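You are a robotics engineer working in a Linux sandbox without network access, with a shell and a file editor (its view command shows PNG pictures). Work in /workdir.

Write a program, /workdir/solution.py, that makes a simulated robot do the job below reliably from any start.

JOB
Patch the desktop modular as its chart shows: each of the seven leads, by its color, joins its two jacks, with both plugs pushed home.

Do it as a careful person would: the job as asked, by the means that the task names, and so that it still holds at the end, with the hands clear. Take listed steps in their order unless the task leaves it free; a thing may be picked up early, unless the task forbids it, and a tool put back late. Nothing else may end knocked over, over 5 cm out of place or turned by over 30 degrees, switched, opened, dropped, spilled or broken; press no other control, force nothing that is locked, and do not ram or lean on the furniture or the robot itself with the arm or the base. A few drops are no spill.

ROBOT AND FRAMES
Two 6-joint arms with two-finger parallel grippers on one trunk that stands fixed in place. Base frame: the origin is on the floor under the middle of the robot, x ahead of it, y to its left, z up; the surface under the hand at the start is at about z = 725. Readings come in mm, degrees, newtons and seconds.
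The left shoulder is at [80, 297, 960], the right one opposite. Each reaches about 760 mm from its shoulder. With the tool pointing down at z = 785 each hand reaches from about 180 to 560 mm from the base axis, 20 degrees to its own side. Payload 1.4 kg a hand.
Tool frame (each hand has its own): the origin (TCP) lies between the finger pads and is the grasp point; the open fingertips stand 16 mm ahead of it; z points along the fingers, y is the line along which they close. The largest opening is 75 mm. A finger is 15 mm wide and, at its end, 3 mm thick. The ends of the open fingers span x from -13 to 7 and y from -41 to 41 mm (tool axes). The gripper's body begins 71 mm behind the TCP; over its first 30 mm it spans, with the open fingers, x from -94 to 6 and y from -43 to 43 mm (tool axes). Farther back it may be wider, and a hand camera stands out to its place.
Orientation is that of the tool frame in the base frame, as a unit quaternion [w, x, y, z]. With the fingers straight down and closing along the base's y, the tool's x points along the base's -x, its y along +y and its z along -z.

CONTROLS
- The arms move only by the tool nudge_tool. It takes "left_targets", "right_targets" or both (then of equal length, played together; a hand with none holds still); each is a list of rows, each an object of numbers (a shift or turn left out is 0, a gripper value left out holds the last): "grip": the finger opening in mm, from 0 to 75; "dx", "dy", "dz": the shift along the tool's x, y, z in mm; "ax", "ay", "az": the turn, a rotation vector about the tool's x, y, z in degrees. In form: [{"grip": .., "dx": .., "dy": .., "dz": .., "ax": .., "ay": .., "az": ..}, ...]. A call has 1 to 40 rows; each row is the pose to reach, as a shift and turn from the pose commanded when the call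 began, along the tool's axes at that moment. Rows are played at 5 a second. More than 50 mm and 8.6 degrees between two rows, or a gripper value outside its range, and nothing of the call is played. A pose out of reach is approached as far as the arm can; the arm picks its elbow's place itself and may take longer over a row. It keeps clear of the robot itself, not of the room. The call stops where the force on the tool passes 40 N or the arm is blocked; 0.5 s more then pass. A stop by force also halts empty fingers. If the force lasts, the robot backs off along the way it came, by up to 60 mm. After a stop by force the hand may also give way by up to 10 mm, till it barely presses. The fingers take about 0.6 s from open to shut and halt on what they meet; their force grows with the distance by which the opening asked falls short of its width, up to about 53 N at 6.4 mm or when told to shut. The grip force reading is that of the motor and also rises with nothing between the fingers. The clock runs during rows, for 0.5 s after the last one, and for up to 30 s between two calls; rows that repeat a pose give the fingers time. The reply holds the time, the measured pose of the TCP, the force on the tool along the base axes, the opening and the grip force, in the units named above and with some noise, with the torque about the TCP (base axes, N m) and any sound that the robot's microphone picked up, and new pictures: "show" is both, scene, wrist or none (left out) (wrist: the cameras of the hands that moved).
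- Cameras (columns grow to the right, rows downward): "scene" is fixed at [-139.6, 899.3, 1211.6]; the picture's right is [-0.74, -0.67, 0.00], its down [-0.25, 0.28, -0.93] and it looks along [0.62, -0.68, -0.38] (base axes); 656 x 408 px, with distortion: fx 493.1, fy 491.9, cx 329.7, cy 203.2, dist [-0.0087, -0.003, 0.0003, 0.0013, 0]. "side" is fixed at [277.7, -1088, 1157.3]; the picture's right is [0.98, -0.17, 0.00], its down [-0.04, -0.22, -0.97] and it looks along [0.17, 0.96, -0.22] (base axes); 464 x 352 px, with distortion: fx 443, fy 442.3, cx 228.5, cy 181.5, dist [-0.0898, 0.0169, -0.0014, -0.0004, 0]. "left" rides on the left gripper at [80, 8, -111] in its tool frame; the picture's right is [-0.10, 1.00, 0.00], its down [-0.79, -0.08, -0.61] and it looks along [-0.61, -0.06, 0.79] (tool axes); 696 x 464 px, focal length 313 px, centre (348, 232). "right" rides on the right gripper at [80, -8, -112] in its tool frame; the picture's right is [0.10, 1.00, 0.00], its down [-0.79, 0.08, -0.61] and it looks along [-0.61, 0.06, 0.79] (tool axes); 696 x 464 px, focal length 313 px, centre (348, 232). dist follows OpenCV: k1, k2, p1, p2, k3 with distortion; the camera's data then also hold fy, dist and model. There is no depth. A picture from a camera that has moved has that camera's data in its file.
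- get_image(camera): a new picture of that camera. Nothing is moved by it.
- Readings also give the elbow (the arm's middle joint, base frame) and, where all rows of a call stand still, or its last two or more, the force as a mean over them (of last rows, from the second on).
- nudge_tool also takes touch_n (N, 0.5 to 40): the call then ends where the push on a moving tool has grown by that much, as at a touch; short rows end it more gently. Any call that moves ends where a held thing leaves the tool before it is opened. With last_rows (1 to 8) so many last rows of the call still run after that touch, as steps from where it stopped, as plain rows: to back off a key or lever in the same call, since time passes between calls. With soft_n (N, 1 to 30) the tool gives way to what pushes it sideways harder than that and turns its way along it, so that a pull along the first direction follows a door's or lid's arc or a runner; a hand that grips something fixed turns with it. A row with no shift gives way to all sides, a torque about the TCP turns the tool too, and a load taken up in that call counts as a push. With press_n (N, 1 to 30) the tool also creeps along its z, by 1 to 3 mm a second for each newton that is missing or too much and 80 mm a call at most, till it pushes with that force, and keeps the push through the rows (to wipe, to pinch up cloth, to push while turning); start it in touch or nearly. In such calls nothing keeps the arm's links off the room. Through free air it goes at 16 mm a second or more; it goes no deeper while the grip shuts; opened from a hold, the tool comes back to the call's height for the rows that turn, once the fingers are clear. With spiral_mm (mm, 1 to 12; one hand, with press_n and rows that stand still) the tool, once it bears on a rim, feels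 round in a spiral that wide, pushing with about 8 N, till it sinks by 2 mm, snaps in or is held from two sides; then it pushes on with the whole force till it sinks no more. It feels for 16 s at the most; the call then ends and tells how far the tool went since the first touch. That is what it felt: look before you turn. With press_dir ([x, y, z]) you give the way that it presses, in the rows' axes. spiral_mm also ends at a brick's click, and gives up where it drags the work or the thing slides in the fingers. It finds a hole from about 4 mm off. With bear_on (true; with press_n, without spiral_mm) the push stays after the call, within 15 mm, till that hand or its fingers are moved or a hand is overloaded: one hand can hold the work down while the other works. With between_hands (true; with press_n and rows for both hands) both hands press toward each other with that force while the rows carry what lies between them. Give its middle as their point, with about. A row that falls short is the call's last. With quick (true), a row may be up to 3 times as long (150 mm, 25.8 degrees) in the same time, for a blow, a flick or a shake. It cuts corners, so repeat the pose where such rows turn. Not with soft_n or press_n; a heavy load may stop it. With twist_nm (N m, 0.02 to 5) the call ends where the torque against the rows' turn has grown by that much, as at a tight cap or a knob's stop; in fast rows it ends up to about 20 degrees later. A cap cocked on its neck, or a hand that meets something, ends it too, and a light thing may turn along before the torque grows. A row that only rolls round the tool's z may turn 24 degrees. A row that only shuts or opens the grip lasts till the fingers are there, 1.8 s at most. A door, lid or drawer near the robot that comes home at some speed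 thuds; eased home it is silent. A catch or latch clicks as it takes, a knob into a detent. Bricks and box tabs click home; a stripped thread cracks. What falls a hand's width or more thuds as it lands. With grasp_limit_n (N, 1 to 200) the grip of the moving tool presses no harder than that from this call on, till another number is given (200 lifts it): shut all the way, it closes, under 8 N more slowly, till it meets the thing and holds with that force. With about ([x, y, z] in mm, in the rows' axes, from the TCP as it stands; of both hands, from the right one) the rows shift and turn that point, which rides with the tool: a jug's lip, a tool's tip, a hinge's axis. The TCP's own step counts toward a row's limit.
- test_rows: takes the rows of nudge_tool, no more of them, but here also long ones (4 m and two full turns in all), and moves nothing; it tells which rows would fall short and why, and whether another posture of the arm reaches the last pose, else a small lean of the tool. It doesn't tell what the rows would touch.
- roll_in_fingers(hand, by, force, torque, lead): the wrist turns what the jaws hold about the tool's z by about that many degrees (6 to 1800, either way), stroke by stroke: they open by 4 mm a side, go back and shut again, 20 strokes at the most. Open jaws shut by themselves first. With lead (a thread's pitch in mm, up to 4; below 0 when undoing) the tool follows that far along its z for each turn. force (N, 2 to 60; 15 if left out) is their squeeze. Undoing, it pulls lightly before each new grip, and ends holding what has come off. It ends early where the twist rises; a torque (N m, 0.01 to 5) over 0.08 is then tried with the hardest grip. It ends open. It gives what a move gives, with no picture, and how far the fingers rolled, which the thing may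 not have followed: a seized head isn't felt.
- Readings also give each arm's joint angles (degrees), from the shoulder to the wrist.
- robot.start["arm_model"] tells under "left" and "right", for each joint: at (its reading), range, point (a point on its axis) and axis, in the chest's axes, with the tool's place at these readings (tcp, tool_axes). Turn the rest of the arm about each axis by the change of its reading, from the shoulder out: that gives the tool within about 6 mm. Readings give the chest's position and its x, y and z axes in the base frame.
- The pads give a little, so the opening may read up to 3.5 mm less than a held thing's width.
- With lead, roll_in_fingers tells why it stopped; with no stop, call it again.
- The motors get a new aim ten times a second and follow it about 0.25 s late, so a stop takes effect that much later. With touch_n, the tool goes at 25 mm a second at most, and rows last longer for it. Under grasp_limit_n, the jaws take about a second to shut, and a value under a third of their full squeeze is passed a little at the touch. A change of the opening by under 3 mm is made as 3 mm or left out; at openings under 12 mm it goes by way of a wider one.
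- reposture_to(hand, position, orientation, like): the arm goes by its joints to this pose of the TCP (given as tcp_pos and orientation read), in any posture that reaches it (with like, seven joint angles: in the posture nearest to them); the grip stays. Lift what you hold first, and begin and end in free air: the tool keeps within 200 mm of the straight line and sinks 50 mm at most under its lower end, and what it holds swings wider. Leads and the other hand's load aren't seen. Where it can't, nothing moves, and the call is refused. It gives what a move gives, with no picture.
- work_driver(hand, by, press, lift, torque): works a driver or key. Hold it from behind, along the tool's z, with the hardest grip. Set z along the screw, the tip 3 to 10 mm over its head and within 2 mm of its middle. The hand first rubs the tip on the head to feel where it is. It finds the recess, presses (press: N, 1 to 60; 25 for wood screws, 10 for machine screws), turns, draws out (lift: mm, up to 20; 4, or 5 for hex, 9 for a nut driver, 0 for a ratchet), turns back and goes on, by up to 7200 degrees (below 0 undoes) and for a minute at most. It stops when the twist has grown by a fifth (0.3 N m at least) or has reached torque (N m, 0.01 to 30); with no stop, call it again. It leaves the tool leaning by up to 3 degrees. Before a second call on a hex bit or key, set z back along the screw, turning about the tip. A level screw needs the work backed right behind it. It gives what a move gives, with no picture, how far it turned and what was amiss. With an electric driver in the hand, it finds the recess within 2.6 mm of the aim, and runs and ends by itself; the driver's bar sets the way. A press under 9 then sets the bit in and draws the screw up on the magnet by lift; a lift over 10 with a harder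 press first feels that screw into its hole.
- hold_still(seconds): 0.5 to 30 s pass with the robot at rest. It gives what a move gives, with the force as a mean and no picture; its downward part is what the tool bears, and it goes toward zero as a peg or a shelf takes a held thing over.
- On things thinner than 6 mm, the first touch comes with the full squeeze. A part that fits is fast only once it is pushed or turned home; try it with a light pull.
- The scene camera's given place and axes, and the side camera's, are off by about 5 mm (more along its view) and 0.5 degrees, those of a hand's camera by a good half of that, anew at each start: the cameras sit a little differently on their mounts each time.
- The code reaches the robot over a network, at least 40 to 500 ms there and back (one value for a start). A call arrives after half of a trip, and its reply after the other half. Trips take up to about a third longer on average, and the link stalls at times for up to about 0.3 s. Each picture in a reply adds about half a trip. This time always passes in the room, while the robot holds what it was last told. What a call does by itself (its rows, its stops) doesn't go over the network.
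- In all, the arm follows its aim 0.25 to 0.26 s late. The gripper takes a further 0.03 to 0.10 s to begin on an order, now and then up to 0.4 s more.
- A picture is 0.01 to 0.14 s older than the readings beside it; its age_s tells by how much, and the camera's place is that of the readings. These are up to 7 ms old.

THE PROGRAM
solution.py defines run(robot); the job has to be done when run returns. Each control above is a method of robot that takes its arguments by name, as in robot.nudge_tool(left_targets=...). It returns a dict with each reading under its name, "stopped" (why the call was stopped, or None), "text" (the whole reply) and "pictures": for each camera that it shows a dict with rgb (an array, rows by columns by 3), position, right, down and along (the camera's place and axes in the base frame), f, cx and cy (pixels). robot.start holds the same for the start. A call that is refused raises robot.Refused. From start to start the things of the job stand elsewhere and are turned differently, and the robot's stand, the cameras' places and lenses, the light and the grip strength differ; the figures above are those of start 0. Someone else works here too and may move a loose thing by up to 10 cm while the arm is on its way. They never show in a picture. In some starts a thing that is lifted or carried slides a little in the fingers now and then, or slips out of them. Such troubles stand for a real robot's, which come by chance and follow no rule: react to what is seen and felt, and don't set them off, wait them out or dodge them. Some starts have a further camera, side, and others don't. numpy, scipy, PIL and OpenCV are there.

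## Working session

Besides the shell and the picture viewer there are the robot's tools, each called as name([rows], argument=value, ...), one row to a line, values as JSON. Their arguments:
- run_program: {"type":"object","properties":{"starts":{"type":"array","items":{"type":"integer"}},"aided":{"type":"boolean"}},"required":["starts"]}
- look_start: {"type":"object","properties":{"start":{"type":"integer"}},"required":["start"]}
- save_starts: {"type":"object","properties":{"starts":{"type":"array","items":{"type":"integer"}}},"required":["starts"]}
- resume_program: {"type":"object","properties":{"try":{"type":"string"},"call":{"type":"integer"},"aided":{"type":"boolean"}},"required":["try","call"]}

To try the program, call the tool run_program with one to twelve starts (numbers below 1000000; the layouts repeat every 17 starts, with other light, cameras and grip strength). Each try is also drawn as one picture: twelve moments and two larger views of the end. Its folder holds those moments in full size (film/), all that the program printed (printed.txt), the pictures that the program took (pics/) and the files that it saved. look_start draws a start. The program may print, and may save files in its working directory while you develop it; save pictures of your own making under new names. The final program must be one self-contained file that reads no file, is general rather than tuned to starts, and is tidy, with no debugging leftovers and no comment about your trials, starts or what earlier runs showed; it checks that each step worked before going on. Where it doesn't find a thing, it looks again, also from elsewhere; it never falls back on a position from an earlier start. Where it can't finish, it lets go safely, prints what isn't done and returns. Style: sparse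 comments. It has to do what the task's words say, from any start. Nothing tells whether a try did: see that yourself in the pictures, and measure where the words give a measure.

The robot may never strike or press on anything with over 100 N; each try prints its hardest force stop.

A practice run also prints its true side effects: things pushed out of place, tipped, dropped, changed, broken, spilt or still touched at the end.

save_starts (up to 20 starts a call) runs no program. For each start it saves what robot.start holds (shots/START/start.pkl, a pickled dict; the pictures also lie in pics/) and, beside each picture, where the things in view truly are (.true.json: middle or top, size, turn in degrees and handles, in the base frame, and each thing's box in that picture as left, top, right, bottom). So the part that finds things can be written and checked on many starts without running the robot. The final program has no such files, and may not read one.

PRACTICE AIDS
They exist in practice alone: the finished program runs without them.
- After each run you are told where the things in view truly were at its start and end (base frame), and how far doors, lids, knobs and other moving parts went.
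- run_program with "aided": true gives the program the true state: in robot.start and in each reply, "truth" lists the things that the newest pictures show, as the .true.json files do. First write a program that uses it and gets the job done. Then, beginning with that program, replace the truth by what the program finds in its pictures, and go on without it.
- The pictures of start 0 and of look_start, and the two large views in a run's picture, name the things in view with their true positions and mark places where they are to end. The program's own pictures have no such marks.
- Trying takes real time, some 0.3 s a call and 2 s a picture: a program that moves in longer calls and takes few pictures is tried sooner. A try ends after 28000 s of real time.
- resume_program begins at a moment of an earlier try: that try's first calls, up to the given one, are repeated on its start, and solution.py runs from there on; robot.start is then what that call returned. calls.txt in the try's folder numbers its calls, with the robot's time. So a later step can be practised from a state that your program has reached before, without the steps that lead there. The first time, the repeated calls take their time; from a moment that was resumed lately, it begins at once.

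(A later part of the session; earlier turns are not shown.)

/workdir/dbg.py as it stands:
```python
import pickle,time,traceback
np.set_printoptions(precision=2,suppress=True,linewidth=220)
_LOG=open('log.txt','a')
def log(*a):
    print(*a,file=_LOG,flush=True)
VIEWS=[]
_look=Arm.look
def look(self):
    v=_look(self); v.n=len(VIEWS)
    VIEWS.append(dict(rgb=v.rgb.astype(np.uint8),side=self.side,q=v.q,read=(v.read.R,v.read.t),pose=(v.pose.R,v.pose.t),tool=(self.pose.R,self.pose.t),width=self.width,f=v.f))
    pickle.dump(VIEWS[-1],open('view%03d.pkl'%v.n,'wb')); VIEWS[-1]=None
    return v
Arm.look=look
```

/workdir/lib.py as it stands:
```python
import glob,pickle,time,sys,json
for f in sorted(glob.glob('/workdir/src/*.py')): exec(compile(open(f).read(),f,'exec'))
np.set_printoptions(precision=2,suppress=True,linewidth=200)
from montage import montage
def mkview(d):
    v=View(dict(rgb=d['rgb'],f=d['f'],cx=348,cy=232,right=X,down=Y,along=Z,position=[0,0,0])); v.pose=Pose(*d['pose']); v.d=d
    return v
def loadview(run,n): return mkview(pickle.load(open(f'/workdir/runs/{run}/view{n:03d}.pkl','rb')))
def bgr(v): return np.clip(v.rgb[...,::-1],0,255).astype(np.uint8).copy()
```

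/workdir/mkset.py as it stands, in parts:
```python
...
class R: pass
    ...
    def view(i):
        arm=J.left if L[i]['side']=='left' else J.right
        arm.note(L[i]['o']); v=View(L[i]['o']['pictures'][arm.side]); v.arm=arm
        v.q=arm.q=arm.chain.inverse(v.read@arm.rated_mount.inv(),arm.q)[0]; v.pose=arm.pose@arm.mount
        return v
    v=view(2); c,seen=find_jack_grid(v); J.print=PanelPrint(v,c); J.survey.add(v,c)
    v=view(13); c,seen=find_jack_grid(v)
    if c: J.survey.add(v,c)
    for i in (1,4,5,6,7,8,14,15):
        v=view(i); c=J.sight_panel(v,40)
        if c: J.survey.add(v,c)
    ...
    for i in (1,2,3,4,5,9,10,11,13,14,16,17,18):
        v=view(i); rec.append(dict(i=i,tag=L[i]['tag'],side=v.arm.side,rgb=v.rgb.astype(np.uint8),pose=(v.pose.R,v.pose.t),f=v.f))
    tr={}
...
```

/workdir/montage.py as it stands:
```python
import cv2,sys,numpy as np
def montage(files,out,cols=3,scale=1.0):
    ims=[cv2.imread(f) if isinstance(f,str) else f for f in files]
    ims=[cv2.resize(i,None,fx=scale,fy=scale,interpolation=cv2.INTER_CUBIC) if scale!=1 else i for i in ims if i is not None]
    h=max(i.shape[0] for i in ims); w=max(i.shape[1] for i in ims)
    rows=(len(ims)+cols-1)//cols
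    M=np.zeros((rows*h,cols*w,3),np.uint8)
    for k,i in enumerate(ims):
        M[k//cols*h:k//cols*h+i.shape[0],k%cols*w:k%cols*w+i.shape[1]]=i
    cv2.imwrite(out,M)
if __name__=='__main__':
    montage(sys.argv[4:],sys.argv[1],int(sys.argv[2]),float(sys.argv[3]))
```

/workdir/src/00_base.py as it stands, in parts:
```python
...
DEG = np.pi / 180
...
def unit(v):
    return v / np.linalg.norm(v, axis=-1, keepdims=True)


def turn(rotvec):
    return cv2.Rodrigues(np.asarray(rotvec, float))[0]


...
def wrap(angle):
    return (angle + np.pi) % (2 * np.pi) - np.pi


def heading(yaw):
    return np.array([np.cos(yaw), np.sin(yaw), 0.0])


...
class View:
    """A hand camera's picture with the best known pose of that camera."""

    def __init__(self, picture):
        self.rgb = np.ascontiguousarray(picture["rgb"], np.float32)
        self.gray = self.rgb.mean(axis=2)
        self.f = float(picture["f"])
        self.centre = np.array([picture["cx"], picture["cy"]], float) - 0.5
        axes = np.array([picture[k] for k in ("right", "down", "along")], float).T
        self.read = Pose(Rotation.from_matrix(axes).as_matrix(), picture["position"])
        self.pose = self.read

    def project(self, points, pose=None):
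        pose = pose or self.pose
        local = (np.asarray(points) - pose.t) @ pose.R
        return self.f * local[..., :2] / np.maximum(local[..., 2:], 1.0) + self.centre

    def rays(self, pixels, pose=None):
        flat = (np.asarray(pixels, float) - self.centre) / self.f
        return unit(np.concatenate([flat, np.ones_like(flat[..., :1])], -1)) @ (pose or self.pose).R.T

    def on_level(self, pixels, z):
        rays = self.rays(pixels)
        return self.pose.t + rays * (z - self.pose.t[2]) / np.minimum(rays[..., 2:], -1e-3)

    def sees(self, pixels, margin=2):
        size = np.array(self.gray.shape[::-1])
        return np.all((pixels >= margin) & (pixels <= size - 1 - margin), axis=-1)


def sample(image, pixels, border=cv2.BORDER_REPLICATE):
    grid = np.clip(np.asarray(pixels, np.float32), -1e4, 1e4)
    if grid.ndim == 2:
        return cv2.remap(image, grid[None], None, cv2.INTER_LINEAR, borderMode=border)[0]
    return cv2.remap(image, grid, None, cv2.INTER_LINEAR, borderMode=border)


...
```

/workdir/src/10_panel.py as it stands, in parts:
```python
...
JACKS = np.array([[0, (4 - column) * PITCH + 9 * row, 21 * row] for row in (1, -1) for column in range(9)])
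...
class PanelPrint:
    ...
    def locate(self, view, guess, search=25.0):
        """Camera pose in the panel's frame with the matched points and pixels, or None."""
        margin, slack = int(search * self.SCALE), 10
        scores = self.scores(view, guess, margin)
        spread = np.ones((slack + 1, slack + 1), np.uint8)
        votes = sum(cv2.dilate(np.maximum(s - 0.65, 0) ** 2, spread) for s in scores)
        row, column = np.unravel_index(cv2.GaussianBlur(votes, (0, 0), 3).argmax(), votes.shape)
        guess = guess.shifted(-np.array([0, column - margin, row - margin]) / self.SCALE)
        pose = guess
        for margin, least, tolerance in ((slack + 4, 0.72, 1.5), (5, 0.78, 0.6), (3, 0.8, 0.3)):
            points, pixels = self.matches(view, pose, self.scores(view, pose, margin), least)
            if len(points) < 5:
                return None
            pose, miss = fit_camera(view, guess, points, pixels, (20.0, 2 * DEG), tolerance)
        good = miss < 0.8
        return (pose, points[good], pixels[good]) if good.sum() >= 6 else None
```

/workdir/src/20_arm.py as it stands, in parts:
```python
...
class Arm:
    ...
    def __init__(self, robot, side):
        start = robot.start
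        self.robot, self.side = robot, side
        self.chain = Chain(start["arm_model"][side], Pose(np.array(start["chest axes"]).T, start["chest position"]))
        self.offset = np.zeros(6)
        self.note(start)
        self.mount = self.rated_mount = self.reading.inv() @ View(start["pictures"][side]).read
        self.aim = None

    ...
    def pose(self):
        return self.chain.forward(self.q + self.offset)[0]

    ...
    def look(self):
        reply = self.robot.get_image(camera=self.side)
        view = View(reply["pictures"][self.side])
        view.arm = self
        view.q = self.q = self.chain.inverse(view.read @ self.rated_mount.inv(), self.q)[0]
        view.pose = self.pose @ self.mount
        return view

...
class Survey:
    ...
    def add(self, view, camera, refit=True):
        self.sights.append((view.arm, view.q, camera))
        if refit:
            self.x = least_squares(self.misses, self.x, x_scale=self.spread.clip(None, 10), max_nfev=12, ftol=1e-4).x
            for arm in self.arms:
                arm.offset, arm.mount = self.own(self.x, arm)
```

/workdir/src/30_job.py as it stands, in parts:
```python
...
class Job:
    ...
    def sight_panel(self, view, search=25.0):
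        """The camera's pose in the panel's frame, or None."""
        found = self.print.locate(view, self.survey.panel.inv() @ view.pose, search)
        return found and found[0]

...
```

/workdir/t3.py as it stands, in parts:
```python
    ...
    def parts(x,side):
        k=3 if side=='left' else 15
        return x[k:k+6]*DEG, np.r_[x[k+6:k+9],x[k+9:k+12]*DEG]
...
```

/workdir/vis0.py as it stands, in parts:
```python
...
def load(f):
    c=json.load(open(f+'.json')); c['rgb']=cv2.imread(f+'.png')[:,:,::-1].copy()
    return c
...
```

```bash
cd /workdir && cat > src/12_colour.py <<'E'
PANEL_TINT = np.array([1.13, 1.0, 0.81])
# Hue (degrees) and its tolerance, least saturation.
COLOURS = {"red": (1, 11, 0.55), "orange": (25, 10, 0.66), "yellow": (48, 10, 0.66), "green": (128, 32, 0.33),
           "blue": (220, 20, 0.42), "purple": (285, 35, 0.33), "white": None}


def ramp(value, zero, one):
    return np.clip((value - zero) / (one - zero), 0, 1)


def likeness(rgb, colour):
    """How well each of these white-balanced pixels passes for a lead of that colour, 0 to 1."""
    hue, saturation, value = np.moveaxis(cv2.cvtColor(rgb.reshape(1, -1, 3), cv2.COLOR_RGB2HSV).reshape(rgb.shape), -1, 0)
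    if COLOURS[colour] is None:
        return ramp(saturation, 0.30, 0.20) * ramp(value, 100, 135)
    middle, tolerance, least = COLOURS[colour]
    off = np.abs((hue - middle + 180) % 360 - 180)
    return ramp(off, tolerance + 3, tolerance - 3) * ramp(saturation, least - 0.07, least + 0.07) * ramp(value, 25, 50)
E
cat > src/15_plug.py <<'E'
# A plug's parts along its axis from the collar's face: from, to, radius at either end.
PIN = (0.0, 26.0, 3.0, 3.0)
COLLAR = (-4.0, 0.0, 7.0, 7.0)
BARREL = (-32.0, -4.0, 7.0, 7.0)
CONE = (-44.0, -32.0, 3.2, 4.7)


class Plug:
    """A plug's axis: the middle of its collar's face and the way its pin points."""

    def __init__(self, point, way):
        self.point, self.way = np.array(point, float), unit(np.array(way, float))

    def at(self, distance):
        return self.point + np.multiply.outer(distance, self.way)

    def carried(self, pose):
        return Plug(pose(self.point), pose.R @ self.way)

    @property
    def yaw(self):
        return np.arctan2(self.way[1], self.way[0])

    def covers(self, eye, rays, *parts):
        """Which rays from the eye meet one of these parts."""
        start, pace = (eye - self.point) @ self.way, rays @ self.way + 1e-9
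        off, drift = eye - self.at(start), rays - np.outer(pace, self.way)
        nearest = -(drift @ off) / (drift ** 2).sum(1)
        hit = np.zeros(len(rays), bool)
        for low, high, *radii in parts:
            along = np.clip(start + nearest * pace, low, high)
            gap = np.linalg.norm(off + drift * ((along - start) / pace)[:, None], axis=1)
            hit |= gap < np.interp(along, [low, high], radii)
        return hit

    def outline(self, eye):
        """Points of the contours seen from the eye, their tangents, points inside them, and their groups."""
        toward = eye - self.at((eye - self.point) @ self.way)
        front, side = unit(toward), unit(np.cross(self.way, toward))
        rows = []
        for group, (low, high, *radii), count in (("barrel", BARREL, 12), ("cone", CONE, 5), ("pin", PIN, 8)):
            along = np.linspace(low + 1.5, high - 1.5, count)
            radius = np.interp(along, [low, high], radii)
            slope = (radii[1] - radii[0]) / (high - low)
            angle = np.arccos(np.clip((radius + slope * ((eye - self.at(along)) @ self.way)) / np.linalg.norm(toward), -1, 1))
            rows += [(group, s, r, sign * a, slope, s) for sign in (1, -1) for s, r, a in zip(along, radius, angle)]
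        rows += [("front", BARREL[1], BARREL[3], a, None, BARREL[1] - 3) for a in np.linspace(-1.1, 1.1, 9)]
        rows += [("rear", BARREL[0], BARREL[2], a, None, BARREL[0] + 3) for a in np.linspace(0, 2 * np.pi, 24, False)]
        rows += [("tip", PIN[1], PIN[3] - 0.5, a, None, PIN[1] - 3) for a in np.linspace(0, 2 * np.pi, 12, False)]
        groups, along, radius, angle, slope, inner = map(np.array, zip(*rows))
        out = np.outer(np.cos(angle), front) + np.outer(np.sin(angle), side)
        slope = slope.astype(float)[:, None]
        tangents = np.where(np.isnan(slope), np.cross(self.way, out), self.way + slope * out)
        inside = self.at(inner) + out * (radius * (groups == "front"))[:, None]
        return self.at(along) + out * radius[:, None], tangents, inside, groups


def plug_edges(view, plug, colour, reach):
    """Where the plug's contours are found in the picture: pixels, normals, groups and how clear each is."""
    eye = view.pose.t
    points, tangents, inside, groups = plug.outline(eye)
    pixels = view.project(points)
    normals = unit(view.project(points + 0.1 * tangents) - pixels + 1e-9)[:, ::-1] * [1, -1]
    normals *= np.sign(((pixels - view.project(inside)) * normals).sum(1))[:, None]
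    metal = (groups == "pin") | (groups == "tip")
    outside = view.rays(pixels + 2 * normals)
    hidden = plug.covers(eye, outside, BARREL, CONE) | metal & plug.covers(eye, outside, COLLAR, PIN)
    shown = view.sees(pixels, 3) & (~hidden | (groups == "front"))

    steps = np.arange(-reach - 2.5, reach + 2.6, 0.5)
    profile = sample(view.smooth, pixels[:, None] + steps[:, None] * normals[:, None])
    change = np.linalg.norm(profile[:, 7:-3] - profile[:, 3:-7], axis=2)
    like = likeness(profile, colour)
    gate = np.where(metal[:, None], 1.0, np.clip(like[:, :-10] - 0.8 * like[:, 10:], 0, 1))
    steps = steps[5:-5]
    peak = np.pad((change[:, 1:-1] >= change[:, :-2]) & (change[:, 1:-1] > change[:, 2:]), ((0, 0), (1, 1)))
    score = peak * np.sqrt(change) * gate * np.exp(-0.5 * (steps / reach) ** 2)
    best = score.argmax(1).clip(1, len(steps) - 2)
    a, b, c = (change[np.arange(len(best)), best + k] for k in (-1, 0, 1))
    shift = steps[best] + 0.5 * np.clip((a - c) / (2 * (a - 2 * b + c) - 1e-6), -1, 1)
    clear = ramp(score.max(1), 2, 5) * np.where(metal, 0.6, 1.0) * shown
    return pixels + shift[:, None] * normals, normals, np.where(shown, groups, ""), clear


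def fit_plug(views, guess, colour, prior, reaches=(7, 4, 2.5, 2)):
    """The plug that best explains the views, and the share of each contour that was found.

    prior(plug) gives residuals in standard deviations."""
    across = np.linalg.svd(guess.way[None])[2][1:]
    middle = np.mean(BARREL[:2])

    def make(x):
        way = unit(guess.way + x[3:] @ across / 30)
        return Plug(guess.at(middle) + x[:3] - middle * way, way)

    def misses(x):
        plug = make(x)
        return np.concatenate([((view.project(plug.outline(view.pose.t)[0]) - pixels) * normals).sum(1)
                               for view, (pixels, normals, _, _) in zip(views, edges)])

    x = np.zeros(5)
    for reach in reaches:
        edges = [plug_edges(view, make(x), colour, reach) for view in views]
        clear = np.concatenate([edge[3] for edge in edges])
        miss, pull = misses(x), prior(make(x))
        slopes = np.array([misses(x + step) - miss for step in np.eye(5) * 0.01]).T / 0.01
        pulls = np.array([prior(make(x + step)) - pull for step in np.eye(5) * 0.01]).T / 0.01
        change = np.zeros(5)
        for scale in (1.0, 0.5, 0.3, 0.25):
            trust = clear / np.sqrt(1 + ((miss + slopes @ change) / (scale * reach)) ** 2) / 0.8
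            change = np.linalg.lstsq(np.vstack([slopes * trust[:, None], pulls]), -np.r_[miss * trust, pull], rcond=None)[0]
        x = x + change
    groups = np.concatenate([edge[2] for edge in edges])
    found = (clear > 0.3) & (np.abs(misses(x)) < 1.2)
    return make(x), {name: found[groups == name].sum() / max((groups == name).sum(), 3)
                     for name in ("barrel", "cone", "pin", "front", "rear", "tip")}


def lying(guess, level_spread=8.0, pitch_spread=4 * DEG):
    """Prior for a plug that lies on the table or a mat."""
    def prior(plug):
        shift = plug.point - guess.point
        return np.r_[shift[:2] / 25, shift[2] / level_spread, plug.way[2] / pitch_spread, wrap(plug.yaw - guess.yaw) / (25 * DEG)]
    return prior


def spot_plugs(view, colour, level):
    """Rough places of the plugs of that colour that lie at about that level."""
    like = likeness(view.smooth, colour)
    mask = cv2.morphologyEx((like > 0.5).astype(np.uint8), cv2.MORPH_CLOSE, np.ones((3, 3), np.uint8))
    depth = cv2.GaussianBlur(cv2.distanceTransform(mask, cv2.DIST_L2, 5), (0, 0), 1.0)
    pixels = np.argwhere((depth > 2.5) & (depth >= cv2.dilate(depth, np.ones((9, 9)))))[:, ::-1]
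    middles = view.on_level(pixels, level)
    distance = (middles - view.pose.t) @ view.pose.R[:, 2]
    radius = depth[pixels[:, 1], pixels[:, 0]] * distance / view.f
    # along, across, up from the barrel's middle, and whether the colour is expected there
    probes = np.array([(s, y, z, 1.0) for s in (-11, -4, 4, 11) for y, z in ((-4.5, 3), (0, 6), (4.5, 3))]
                      + [(s, 0, 1, 1.5) for s in (-18, -22, -26, -31)]
                      + [(s, 0, 3, -2.0) for s in (21, 26, 32, 38)]
                      + [(s, y, 0, -0.6) for s in (-24, -10, 0, 10, 22) for y in (-12, 12)])
    yaws = np.arange(0, 360, 7.5) * DEG
    frames = np.array([turn(Z * yaw) for yaw in yaws])
    spots = []
    for middle in middles[(radius > 3.8) & (radius < 12) & (distance < 480)]:
        centres = middle + frames[:, None, :, 0] * np.arange(-12, 13, 3.0)[:, None]
        places = centres[:, :, None] + (frames @ probes[:, :3].T).transpose(0, 2, 1)[:, None]
        score = sample(like, view.project(places).reshape(-1, len(probes), 2), cv2.BORDER_CONSTANT) @ probes[:, 3]
        best = np.unravel_index(score.argmax(), centres.shape[:2])
        if score.max() > 9:
            way = heading(yaws[best[0]])
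            spots.append((score.max(), Plug(centres[best] - np.mean(BARREL[:2]) * way, way)))
    kept = []
    for _, plug in sorted(spots, key=lambda spot: -spot[0]):
        if all(np.linalg.norm(plug.at(-18) - other.at(-18)) > 13 for other in kept):
            kept.append(plug)
    return kept
E
python3 - <<'E'
import re
s=open('/workdir/src/00_base.py').read()
s=s.replace('''    def __init__(self, picture):
        self.rgb = np.ascontiguousarray(picture["rgb"], np.float32)
        self.gray = self.rgb.mean(axis=2)
''','''    def __init__(self, picture, gains=1.0):
        self.rgb = np.ascontiguousarray(picture["rgb"] * gains, np.float32)
        self.smooth = cv2.GaussianBlur(self.rgb, (0, 0), 0.7)
        self.gray = self.rgb.mean(axis=2)
''')
open('/workdir/src/00_base.py','w').write(s)
s=open('/workdir/src/12_colour.py').read()
s+='''

def white_balance(view, camera):
    """Gains that give the panel, seen from that camera pose, its usual tint."""
    points = np.array([[0, y, z] for y in np.arange(-200, 201, 8) for z in (-40, -8, 0, 8)])
    pixels = view.project(points, camera)
    colours = sample(view.rgb, pixels[view.sees(pixels)])
    tint = np.median(colours[colours.sum(1) >= np.median(colours.sum(1))], axis=0)
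    return PANEL_TINT * tint[1] / tint
'''
open('/workdir/src/12_colour.py','w').write(s)
s=open('/workdir/src/20_arm.py').read()
s=s.replace('View(reply["pictures"][self.side])','View(reply["pictures"][self.side], self.gains)').replace("        self.offset = np.zeros(6)\n","        self.offset, self.gains = np.zeros(6), np.ones(3)\n")
open('/workdir/src/20_arm.py','w').write(s)
s=open('/workdir/mkset.py').read()
s=s.replace("View(L[i]['o']['pictures'][arm.side])","View(L[i]['o']['pictures'][arm.side],arm.gains)")
s=s.replace("J.survey.add(v,c)\n    v=view(13)","J.survey.add(v,c); J.left.gains=white_balance(v,c)\n    v=view(13)")
s=s.replace("if c: J.survey.add(v,c)\n    for i in (1,4,5,6,7,8,14,15):\n        v=view(i); c=J.sight_panel(v,40)","if c: J.survey.add(v,c); J.right.gains=white_balance(v,c)\n    for i in (1,7,4,5,6,8,15,14):\n        v=view(i); c=J.sight_panel(v,40)")
s=s.replace("rgb=v.rgb.astype(np.uint8)","rgb=v.rgb.astype(np.float16)")
open('/workdir/mkset.py','w').write(s)
s=open('/workdir/dbg.py').read()
s=s.replace("rgb=v.rgb.astype(np.uint8)","rgb=np.round(v.rgb/self.gains).astype(np.uint8),gains=self.gains")
open('/workdir/dbg.py','w').write(s)
s=open('/workdir/lib.py').read()
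s=s.replace("position=[0,0,0]))","position=[0,0,0]),d.get('gains',1.0))")
s+='''def draw(im,v,p,col=(0,255,255),k=1,off=(0,0)):
    pts=v.project(p.outline(v.pose.t)[0])
    for q in pts: cv2.circle(im,tuple(np.round(((q-off+.5)*k-.5)*16).astype(int)),8,col,-1,cv2.LINE_AA,4)
'''
open('/workdir/lib.py','w').write(s)
s=open('/workdir/src/10_panel.py').read()
s=s.replace('''        good = miss < 0.8
        return (pose, points[good], pixels[good]) if good.sum() >= 6 else None''','''        good = miss < 0.8
        lettering = np.linalg.norm(points[good][:, None] - JACKS, axis=2).min(1) > 5
        return (pose, points[good], pixels[good]) if good.sum() >= 6 and lettering.mean() > 0.3 else None''')
open('/workdir/src/10_panel.py','w').write(s)
E
python3 mkset.py; cat > t6.py <<'E'
from lib import *
D=pickle.load(open('set3.pkl','rb'))
ims=[]
for s,d in D.items():
    for r in d['views']:
        if r['tag'] not in('top','hover'): continue
        v=mkview(r); im=bgr(v); o=[]; t0=time.time()
        for c in COLOURS:
            for g in spot_plugs(v,c,744):
                p,q=fit_plug([v],g,c,lying(g))
                good=q['barrel']>.6 and q['front']>.4
                draw(im,v,p,(0,255,255) if good else (255,0,255))
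                o.append(f"{c[:1]}{'' if good else '?'}{p.at(-18)[2]:.0f}/{p.yaw/DEG:.0f}")
        if s in(0,3,16): ims.append(im[:260])
        print(s,r['i'],' '.join(o),round(time.time()-t0,2))
montage(ims,'v/a.png',3,.9)
E
python3 t6.py
```

```text
0 [557.9  200.64 783.98] 10
1 [521.1  198.53 780.75] 9
2 [538.23 125.72 784.88] 10
3 [484.17 268.97 785.69] 10
4 [520.07 194.77 782.78] 10
5 [489.86  90.08 783.14] 10
7 [489.64  83.76 781.06] 10
8 [541.14 230.2  782.02] 10
11 [519.93 136.71 781.79] 10
16 [498.56  65.13 781.71] 10
0 9 r735/-4 r738/1 o737/1 o739/3 g734/-2 g733/-2 b736/-0 b733/-1 w?743/7 0.22
0 10 o747/1 o748/-2 g745/4 g746/2 b744/4 b?745/59 w744/20 0.19
0 11 r749/1 r748/-1 g?740/-4 g740/-6 b747/-3 b745/-5 w?741/-146 0.17
0 16 y734/2 y736/4 p735/2 p734/1 w?747/2 w749/1 w?746/96 0.18
0 17 y747/-1 y748/1 p?741/9 p?738/3 w748/4 w?746/6 0.15
0 18 y748/-2 y748/-5 p747/4 p743/6 w748/2 w748/1 0.17
1 9 r734/5 r735/5 o733/1 o732/2 g729/2 g730/1 b730/1 b731/2 w?745/-161 w?743/83 w?740/42 0.24
1 10 o744/4 o745/2 g743/8 g742/5 b742/9 b?744/81 0.17
1 11 r746/4 r745/2 g?738/-1 g?732/167 g736/2 b745/-0 b742/-2 w?739/-175 w744/-39 0.2
1 16 y717/4 y715/6 p731/2 p727/0 w720/1 w730/2 w?750/-162 w?744/-92 w?744/-128 w?746/-101 0.21
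1 17 y731/3 y728/0 p?739/-155 p?730/5 w728/6 w?739/-160 w?745/157 0.17
1 18 y725/4 y724/5 b?746/123 p726/2 p725/1 w724/1 w726/3 0.17
2 9 r735/-4 r739/-0 o738/-5 o738/-5 g735/-4 g735/-5 b736/-4 b739/-1 0.19
2 10 o750/-4 o?748/173 g746/-0 g?745/1 b?742/180 w?742/-104 0.17
2 11 r750/-1 r750/-4 g743/-8 g741/-5 b749/-6 b747/-7 w?744/160 0.17
2 16 y733/3 y734/3 p733/2 p735/1 w735/2 w735/2 0.17
2 17 y749/-1 y749/2 p746/8 p?742/-159 w746/5 w?749/-179 0.16
2 18 y746/-3 y747/-2 p748/5 p746/7 w747/-0 w748/2 w?743/-131 w?745/149 0.2
3 9 r740/1 r738/3 o743/8 o742/6 g736/4 g737/3 b737/4 b737/4 w736/-66 w735/86 0.22
3 10 o751/5 o751/3 g?746/5 g?747/6 g?742/179 b?746/-135 w?748/-174 0.2
3 11 r755/6 r753/4 g?747/-1 g?742/156 b753/1 b750/0 0.16
3 16 p746/4 p751/3 w?749/3 w?737/4 0.12
3 17 y750/3 y749/1 p738/4 p?748/-156 w?736/4 w?740/-174 0.15
3 18 y748/-3 y?737/175 y749/-1 p752/7 p748/9 w?745/174 w750/4 0.17
4 9 r733/1 r733/-1 o735/-1 o737/3 g734/-1 g732/-2 b734/-0 b734/-0 0.19
4 10 o746/1 o748/-1 g744/5 g745/3 b?752/-149 0.14
4 11 r747/2 r747/-1 o?748/137 o?743/159 g739/-5 g?740/-7 b746/-3 b744/-5 0.19
4 16 y735/1 y740/-3 p733/2 p731/1 w?746/1 w739/2 0.16
4 17 y747/1 y747/-1 p744/9 p?736/2 w?751/-164 w746/3 0.16
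4 18 y746/-3 y743/-3 p746/4 p745/6 w747/1 w?747/175 w?746/158 0.17
5 9 r736/-5 r732/3 o732/-1 o732/1 g730/-0 g730/-0 b731/0 b730/0 w?739/10 0.21
5 10 o746/0 o746/2 g745/4 g745/6 b?745/-147 w?744/179 0.16
5 11 r745/3 r746/1 o?745/138 g739/-1 g?735/3 b745/-2 b743/-3 w?742/136 0.19
5 16 y739/-2 y734/-2 p735/-1 p733/-2 w734/-1 w734/-1 0.17
5 17 y747/-0 y747/-2 p?736/2 p739/5 w?742/2 w?750/-166 0.17
5 18 y744/-5 y746/-4 p744/3 p742/3 w?743/173 w745/1 0.16
7 9 r730/-2 r734/-3 o736/5 o736/3 g730/0 g731/-1 b732/2 b732/0 w?745/-36 w?743/53 w?744/-90 0.25
7 10 o744/3 o745/0 g742/4 g741/5 b736/4 b?750/73 w?740/165 w?744/160 0.18
7 11 r745/4 r744/1 g737/-2 g?733/1 b744/-2 b742/-4 w?741/143 0.19
7 16 y735/2 y734/2 p?738/3 p730/1 w737/3 w?742/1 0.16
7 17 y744/2 y743/0 p742/10 p734/2 w740/5 w743/5 0.18
7 18 y745/-5 y744/-2 p743/5 p739/6 w744/3 w743/1 0.16
8 9 r739/0 r735/-4 o737/-4 o739/-5 g735/-4 g736/-4 b737/-2 b737/-3 0.19
8 10 o748/-4 o747/-2 g745/3 g745/0 b743/2 b?744/50 w?743/-175 0.17
8 11 r750/-1 r750/-4 o?754/144 g745/-10 g742/-9 b747/-8 b748/-6 w?743/-159 0.19
8 16 o?746/113 y735/1 y736/3 p746/0 p733/2 w?744/170 w?744/-92 w?744/-75 w?744/114 w?745/1 w?743/113 w?745/70 w?744/113 w?744/75 0.28
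8 17 y748/1 y747/-2 p739/5 p743/8 w749/-177 w?736/-173 w?744/-97 0.17
8 18 y746/-3 y746/-5 p743/4 p747/5 w746/0 w750/-14 w?739/-177 0.18
11 9 r732/-3 r734/1 o734/2 o735/4 g732/-1 g732/-2 b732/-0 b732/-1 w?742/17 0.29
11 10 o744/1 o745/-1 g743/4 g744/3 b742/6 0.22
11 11 r745/1 r744/-1 o?747/129 g739/-5 g738/-6 b745/-4 b741/-4 w?741/-140 w?747/-104 0.33
11 16 o?747/159 o?743/139 o?743/-43 o?744/-65 o?745/-179 o?746/1 y?747/-5 y?748/-0 p?738/2 p735/-1 w750/-1 w?750/174 w?744/-103 w?743/-84 w?744/-90 w?744/-76 w?745/-93 w?742/-148 w?744/-88 w?743/64 w?744/106 w?747/-173 w?744/119 w?744/74 w?742/156 w?744/86 0.5
11 17 y746/-1 y?746/-3 p?736/-1 p?740/6 w?749/-174 w?744/-170 w?745/112 w?744/59 0.18
11 18 y?741/-3 y745/-4 y?746/177 p745/3 p742/3 w?747/174 w746/-2 w?745/-166 w?743/125 w?745/-175 0.21
16 9 r731/1 r735/-2 g730/1 g730/1 b729/0 b730/1 w?744/-179 w?744/-83 w?744/-90 w?742/83 w?744/72 w?744/180 w?745/-81 w?743/9 w?744/88 w?744/-17 w?744/54 w?747/-103 w?745/83 w?743/-97 w?742/94 w?741/-99 w?743/-94 w?744/-7 w?745/90 w?744/102 w?744/79 w?742/-59 w?742/-142 w?747/-26 w?743/-148 w?743/48 w?744/98 w?746/151 0.67
16 10 o745/2 o?740/1 g743/6 g744/4 b744/9 b?744/-178 w?742/-124 w?739/-178 w?744/125 w?743/138 w?744/-90 w?745/128 0.38
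16 11 r745/3 r744/1 o?746/174 g?735/2 g735/1 b744/-2 b739/-1 w?748/-142 w?741/-3 w?744/180 0.34
16 16 o?742/116 o?743/-58 y?742/0 y745/0 p731/2 p730/1 w740/3 w?749/2 w?744/86 w?744/91 w?744/-97 0.36
16 17 y747/2 y747/-0 p740/7 p?739/6 w744/3 w?750/-165 0.24
16 18 y743/-2 y742/0 y?737/-166 p745/5 p744/8 w?747/177 w?747/176 w?745/98 0.28
```

View /workdir/v/a.png

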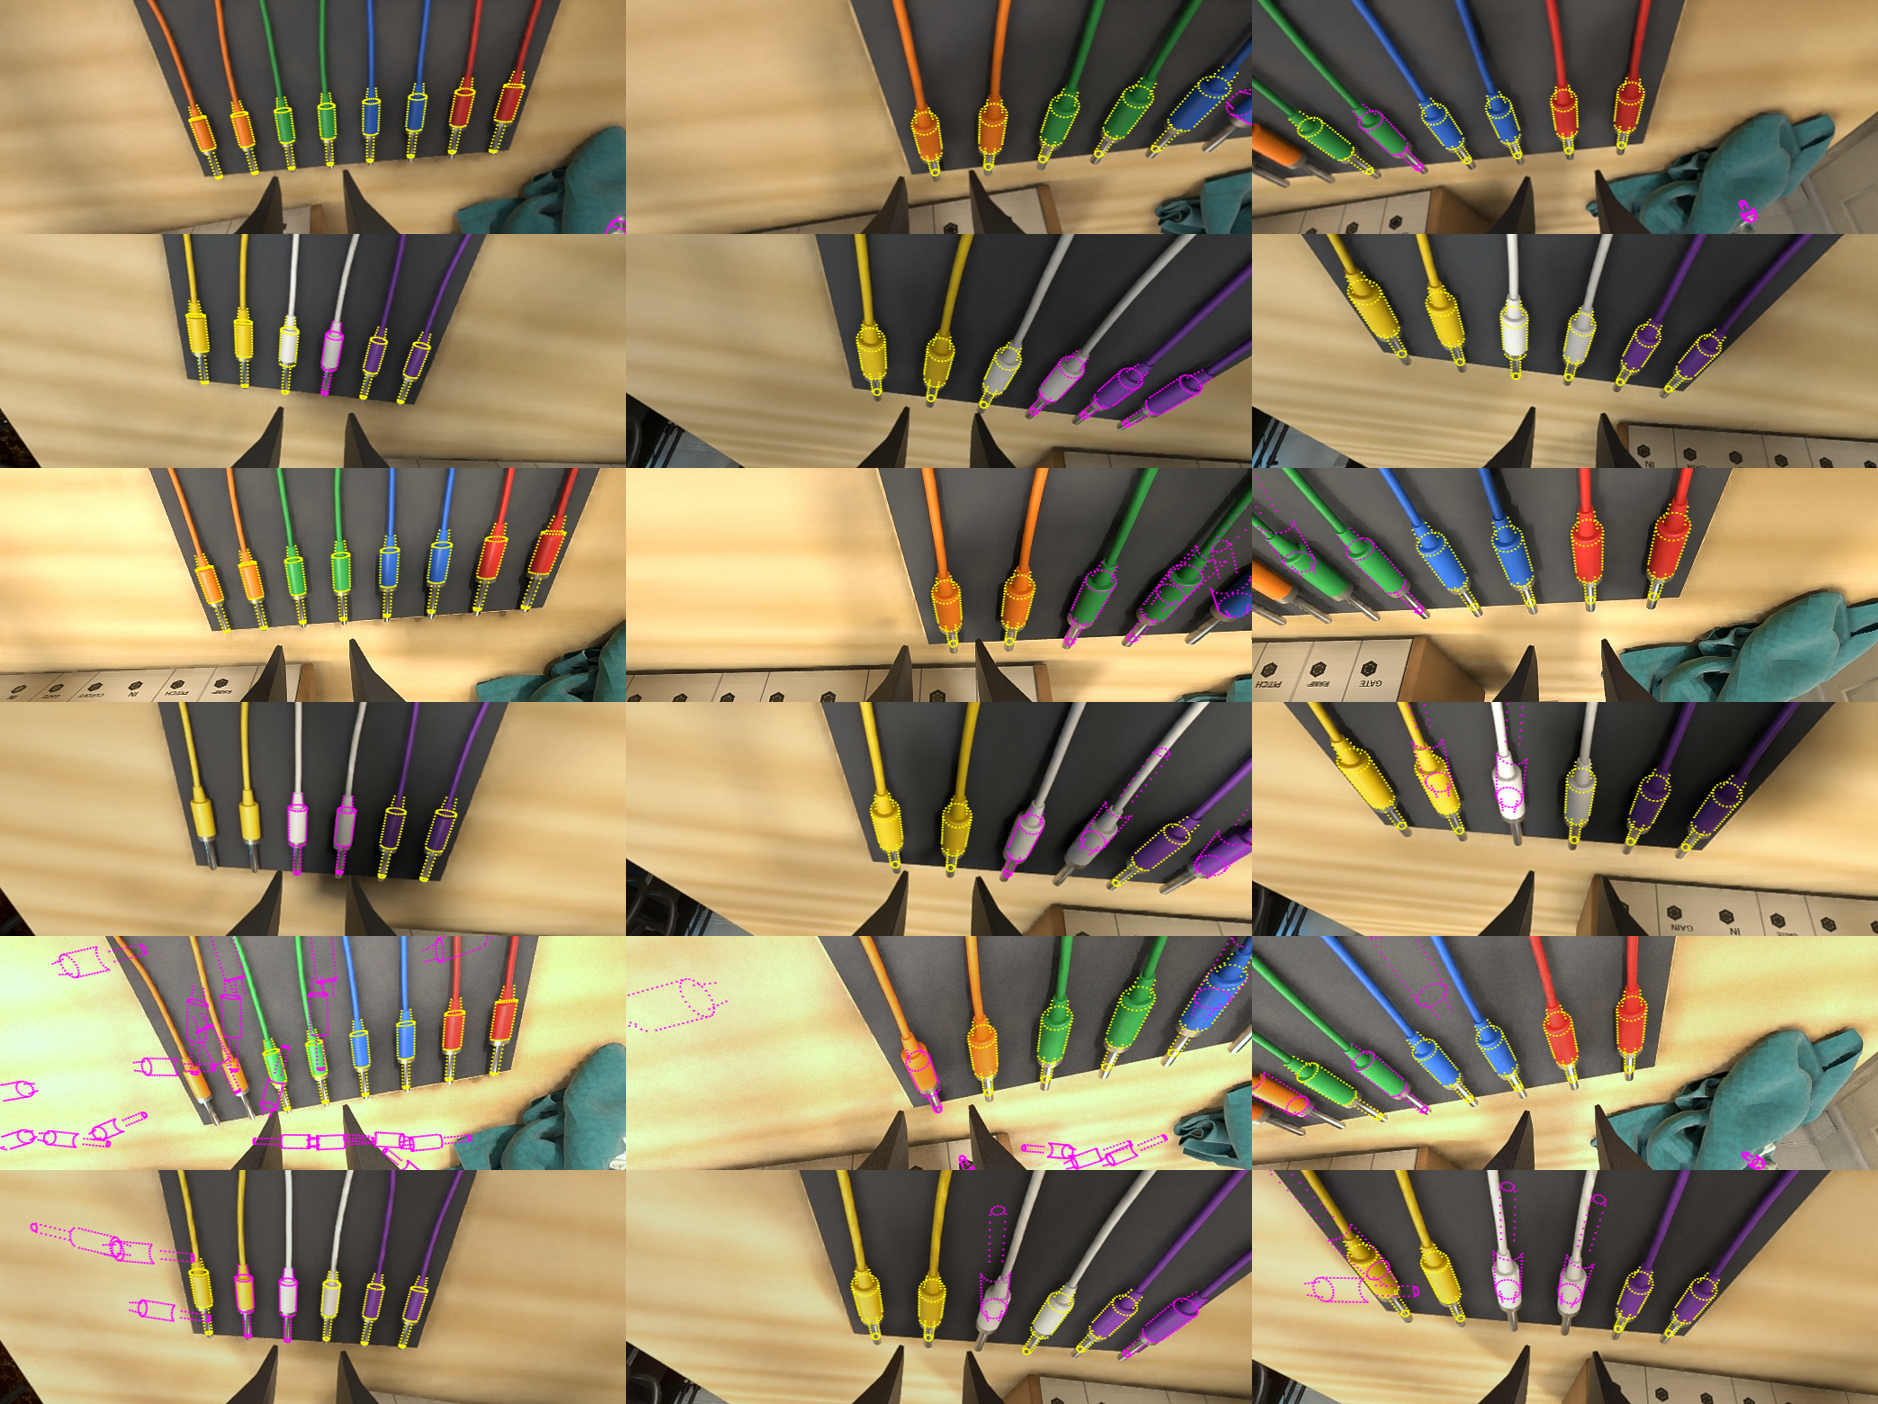

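```bash
cd /workdir && cat > t7.py <<'E'
from lib import *
import lib
D=pickle.load(open('set3.pkl','rb'))
def setd(d):
    lib.PIN=(0.,d[0],d[1],d[1]); lib.BARREL=(-4-d[2],-4.,7.,7.); lib.CONE=(-4-d[2]-12,-4-d[2],d[3],d[4])
dims=np.array([30,3,25,3.2,4.5]); setd(dims)
items=[]
for s,d in D.items():
    if s in(1,16): continue
    for r in d['views']:
        if r['tag'] not in('top','hover'): continue
        v=mkview(r)
        for c in ('red','orange','green','blue','yellow'):
            for g in spot_plugs(v,c,744):
                p,q=fit_plug([v],g,c,lying(g,20,1*DEG))
                if q['barrel']>.8 and q['front']>.5 and abs(p.yaw)<.2 and abs(v.project(p.point)[0]-348)<200: items.append([s,r['i'],v,c,p,d['panel'][1][2]])
print(len(items))
for it in range(5):
    A=[];b=[]
    for I in items:
        s,i,v,c,p,_=I; p,q=fit_plug([v],p,c,lying(p,20,1*DEG),(4,2.5,2)); I[4]=p
        px,n,g,cl=plug_edges(v,p,c,3)
        def f(x,dd):
            setd(dims+dd); P=Plug(p.point+x[:3],p.way+x[3]*np.cross(Z,p.way)/30)
            return ((v.project(P.outline(v.pose.t)[0])-px)*n).sum(1)
        r=f(np.zeros(4),0); w=cl/np.sqrt(1+(r/.8)**2)
        Jp=np.array([f(e,0)-r for e in np.eye(4)*.01]).T/.01*w[:,None]; Jd=np.array([f(np.zeros(4),e)-r for e in np.eye(5)*.01]).T/.01*w[:,None]; setd(dims)
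        Pm=np.eye(len(r))-Jp@np.linalg.pinv(Jp); A.append(Pm@Jd); b.append(-Pm@(r*w))
    dims=dims+np.linalg.lstsq(np.vstack(A),np.concatenate(b),rcond=None)[0]; setd(dims)
    print(dims,np.std(np.concatenate(b)))
for s in D:
    print(s,D[s]['panel'][1][2].round(1),[(i,np.round(np.mean([I[4].point[2] for I in items if I[0]==s and I[1]==i]),1).item()) for i in (9,10,11,16,17,18) if any(I[0]==s and I[1]==i for I in items)])
ims=[]
for I in items[::7][:18]:
    s,i,v,c,p,_=I; m=np.round(v.project(p.at(-8))).astype(int)-[35,55]; m=m.clip(0)
    im=cv2.resize(bgr(v)[m[1]:m[1]+110,m[0]:m[0]+70],None,fx=4,fy=4,interpolation=cv2.INTER_CUBIC); draw(im,v,p,k=4,off=m); ims.append(im)
montage(ims,'v/a.png',6)
E
python3 t7.py
```

```text
156
[29.27  2.94 24.9   2.88  4.18] 0.2563193044810944
[28.96  2.91 24.93  2.84  4.09] 0.22992748196179813
[28.82  2.91 24.96  2.83  4.08] 0.22830993411349898
[28.75  2.9  24.96  2.82  4.08] 0.22898443244768066
[28.71  2.9  24.95  2.81  4.09] 0.22933426383461825
0 784.0 [(9, 747.2), (10, 747.9), (11, 748.1), (16, 747.9), (17, 748.4), (18, 748.6)]
1 780.8 []
2 784.9 [(9, 748.2), (10, 749.6), (11, 749.3), (16, 747.2), (17, 750.0), (18, 748.8)]
3 785.7 [(9, 750.9), (10, 752.0), (11, 754.2), (17, 750.7)]
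4 782.8 [(9, 745.5), (10, 747.3), (11, 746.2), (16, 747.2), (17, 747.1), (18, 747.0)]
5 783.1 [(9, 742.7), (10, 746.9), (11, 745.2), (16, 747.7), (17, 747.3), (18, 746.8)]
7 781.1 [(9, 742.3), (10, 744.2), (11, 743.6), (16, 745.6), (17, 744.4), (18, 745.2)]
8 782.0 [(9, 747.9), (10, 746.7), (11, 748.4), (16, 748.5), (17, 747.7), (18, 747.3)]
11 781.8 [(9, 743.5), (10, 745.3), (11, 744.8), (16, 748.3), (17, 746.5)]
16 781.7 []
```

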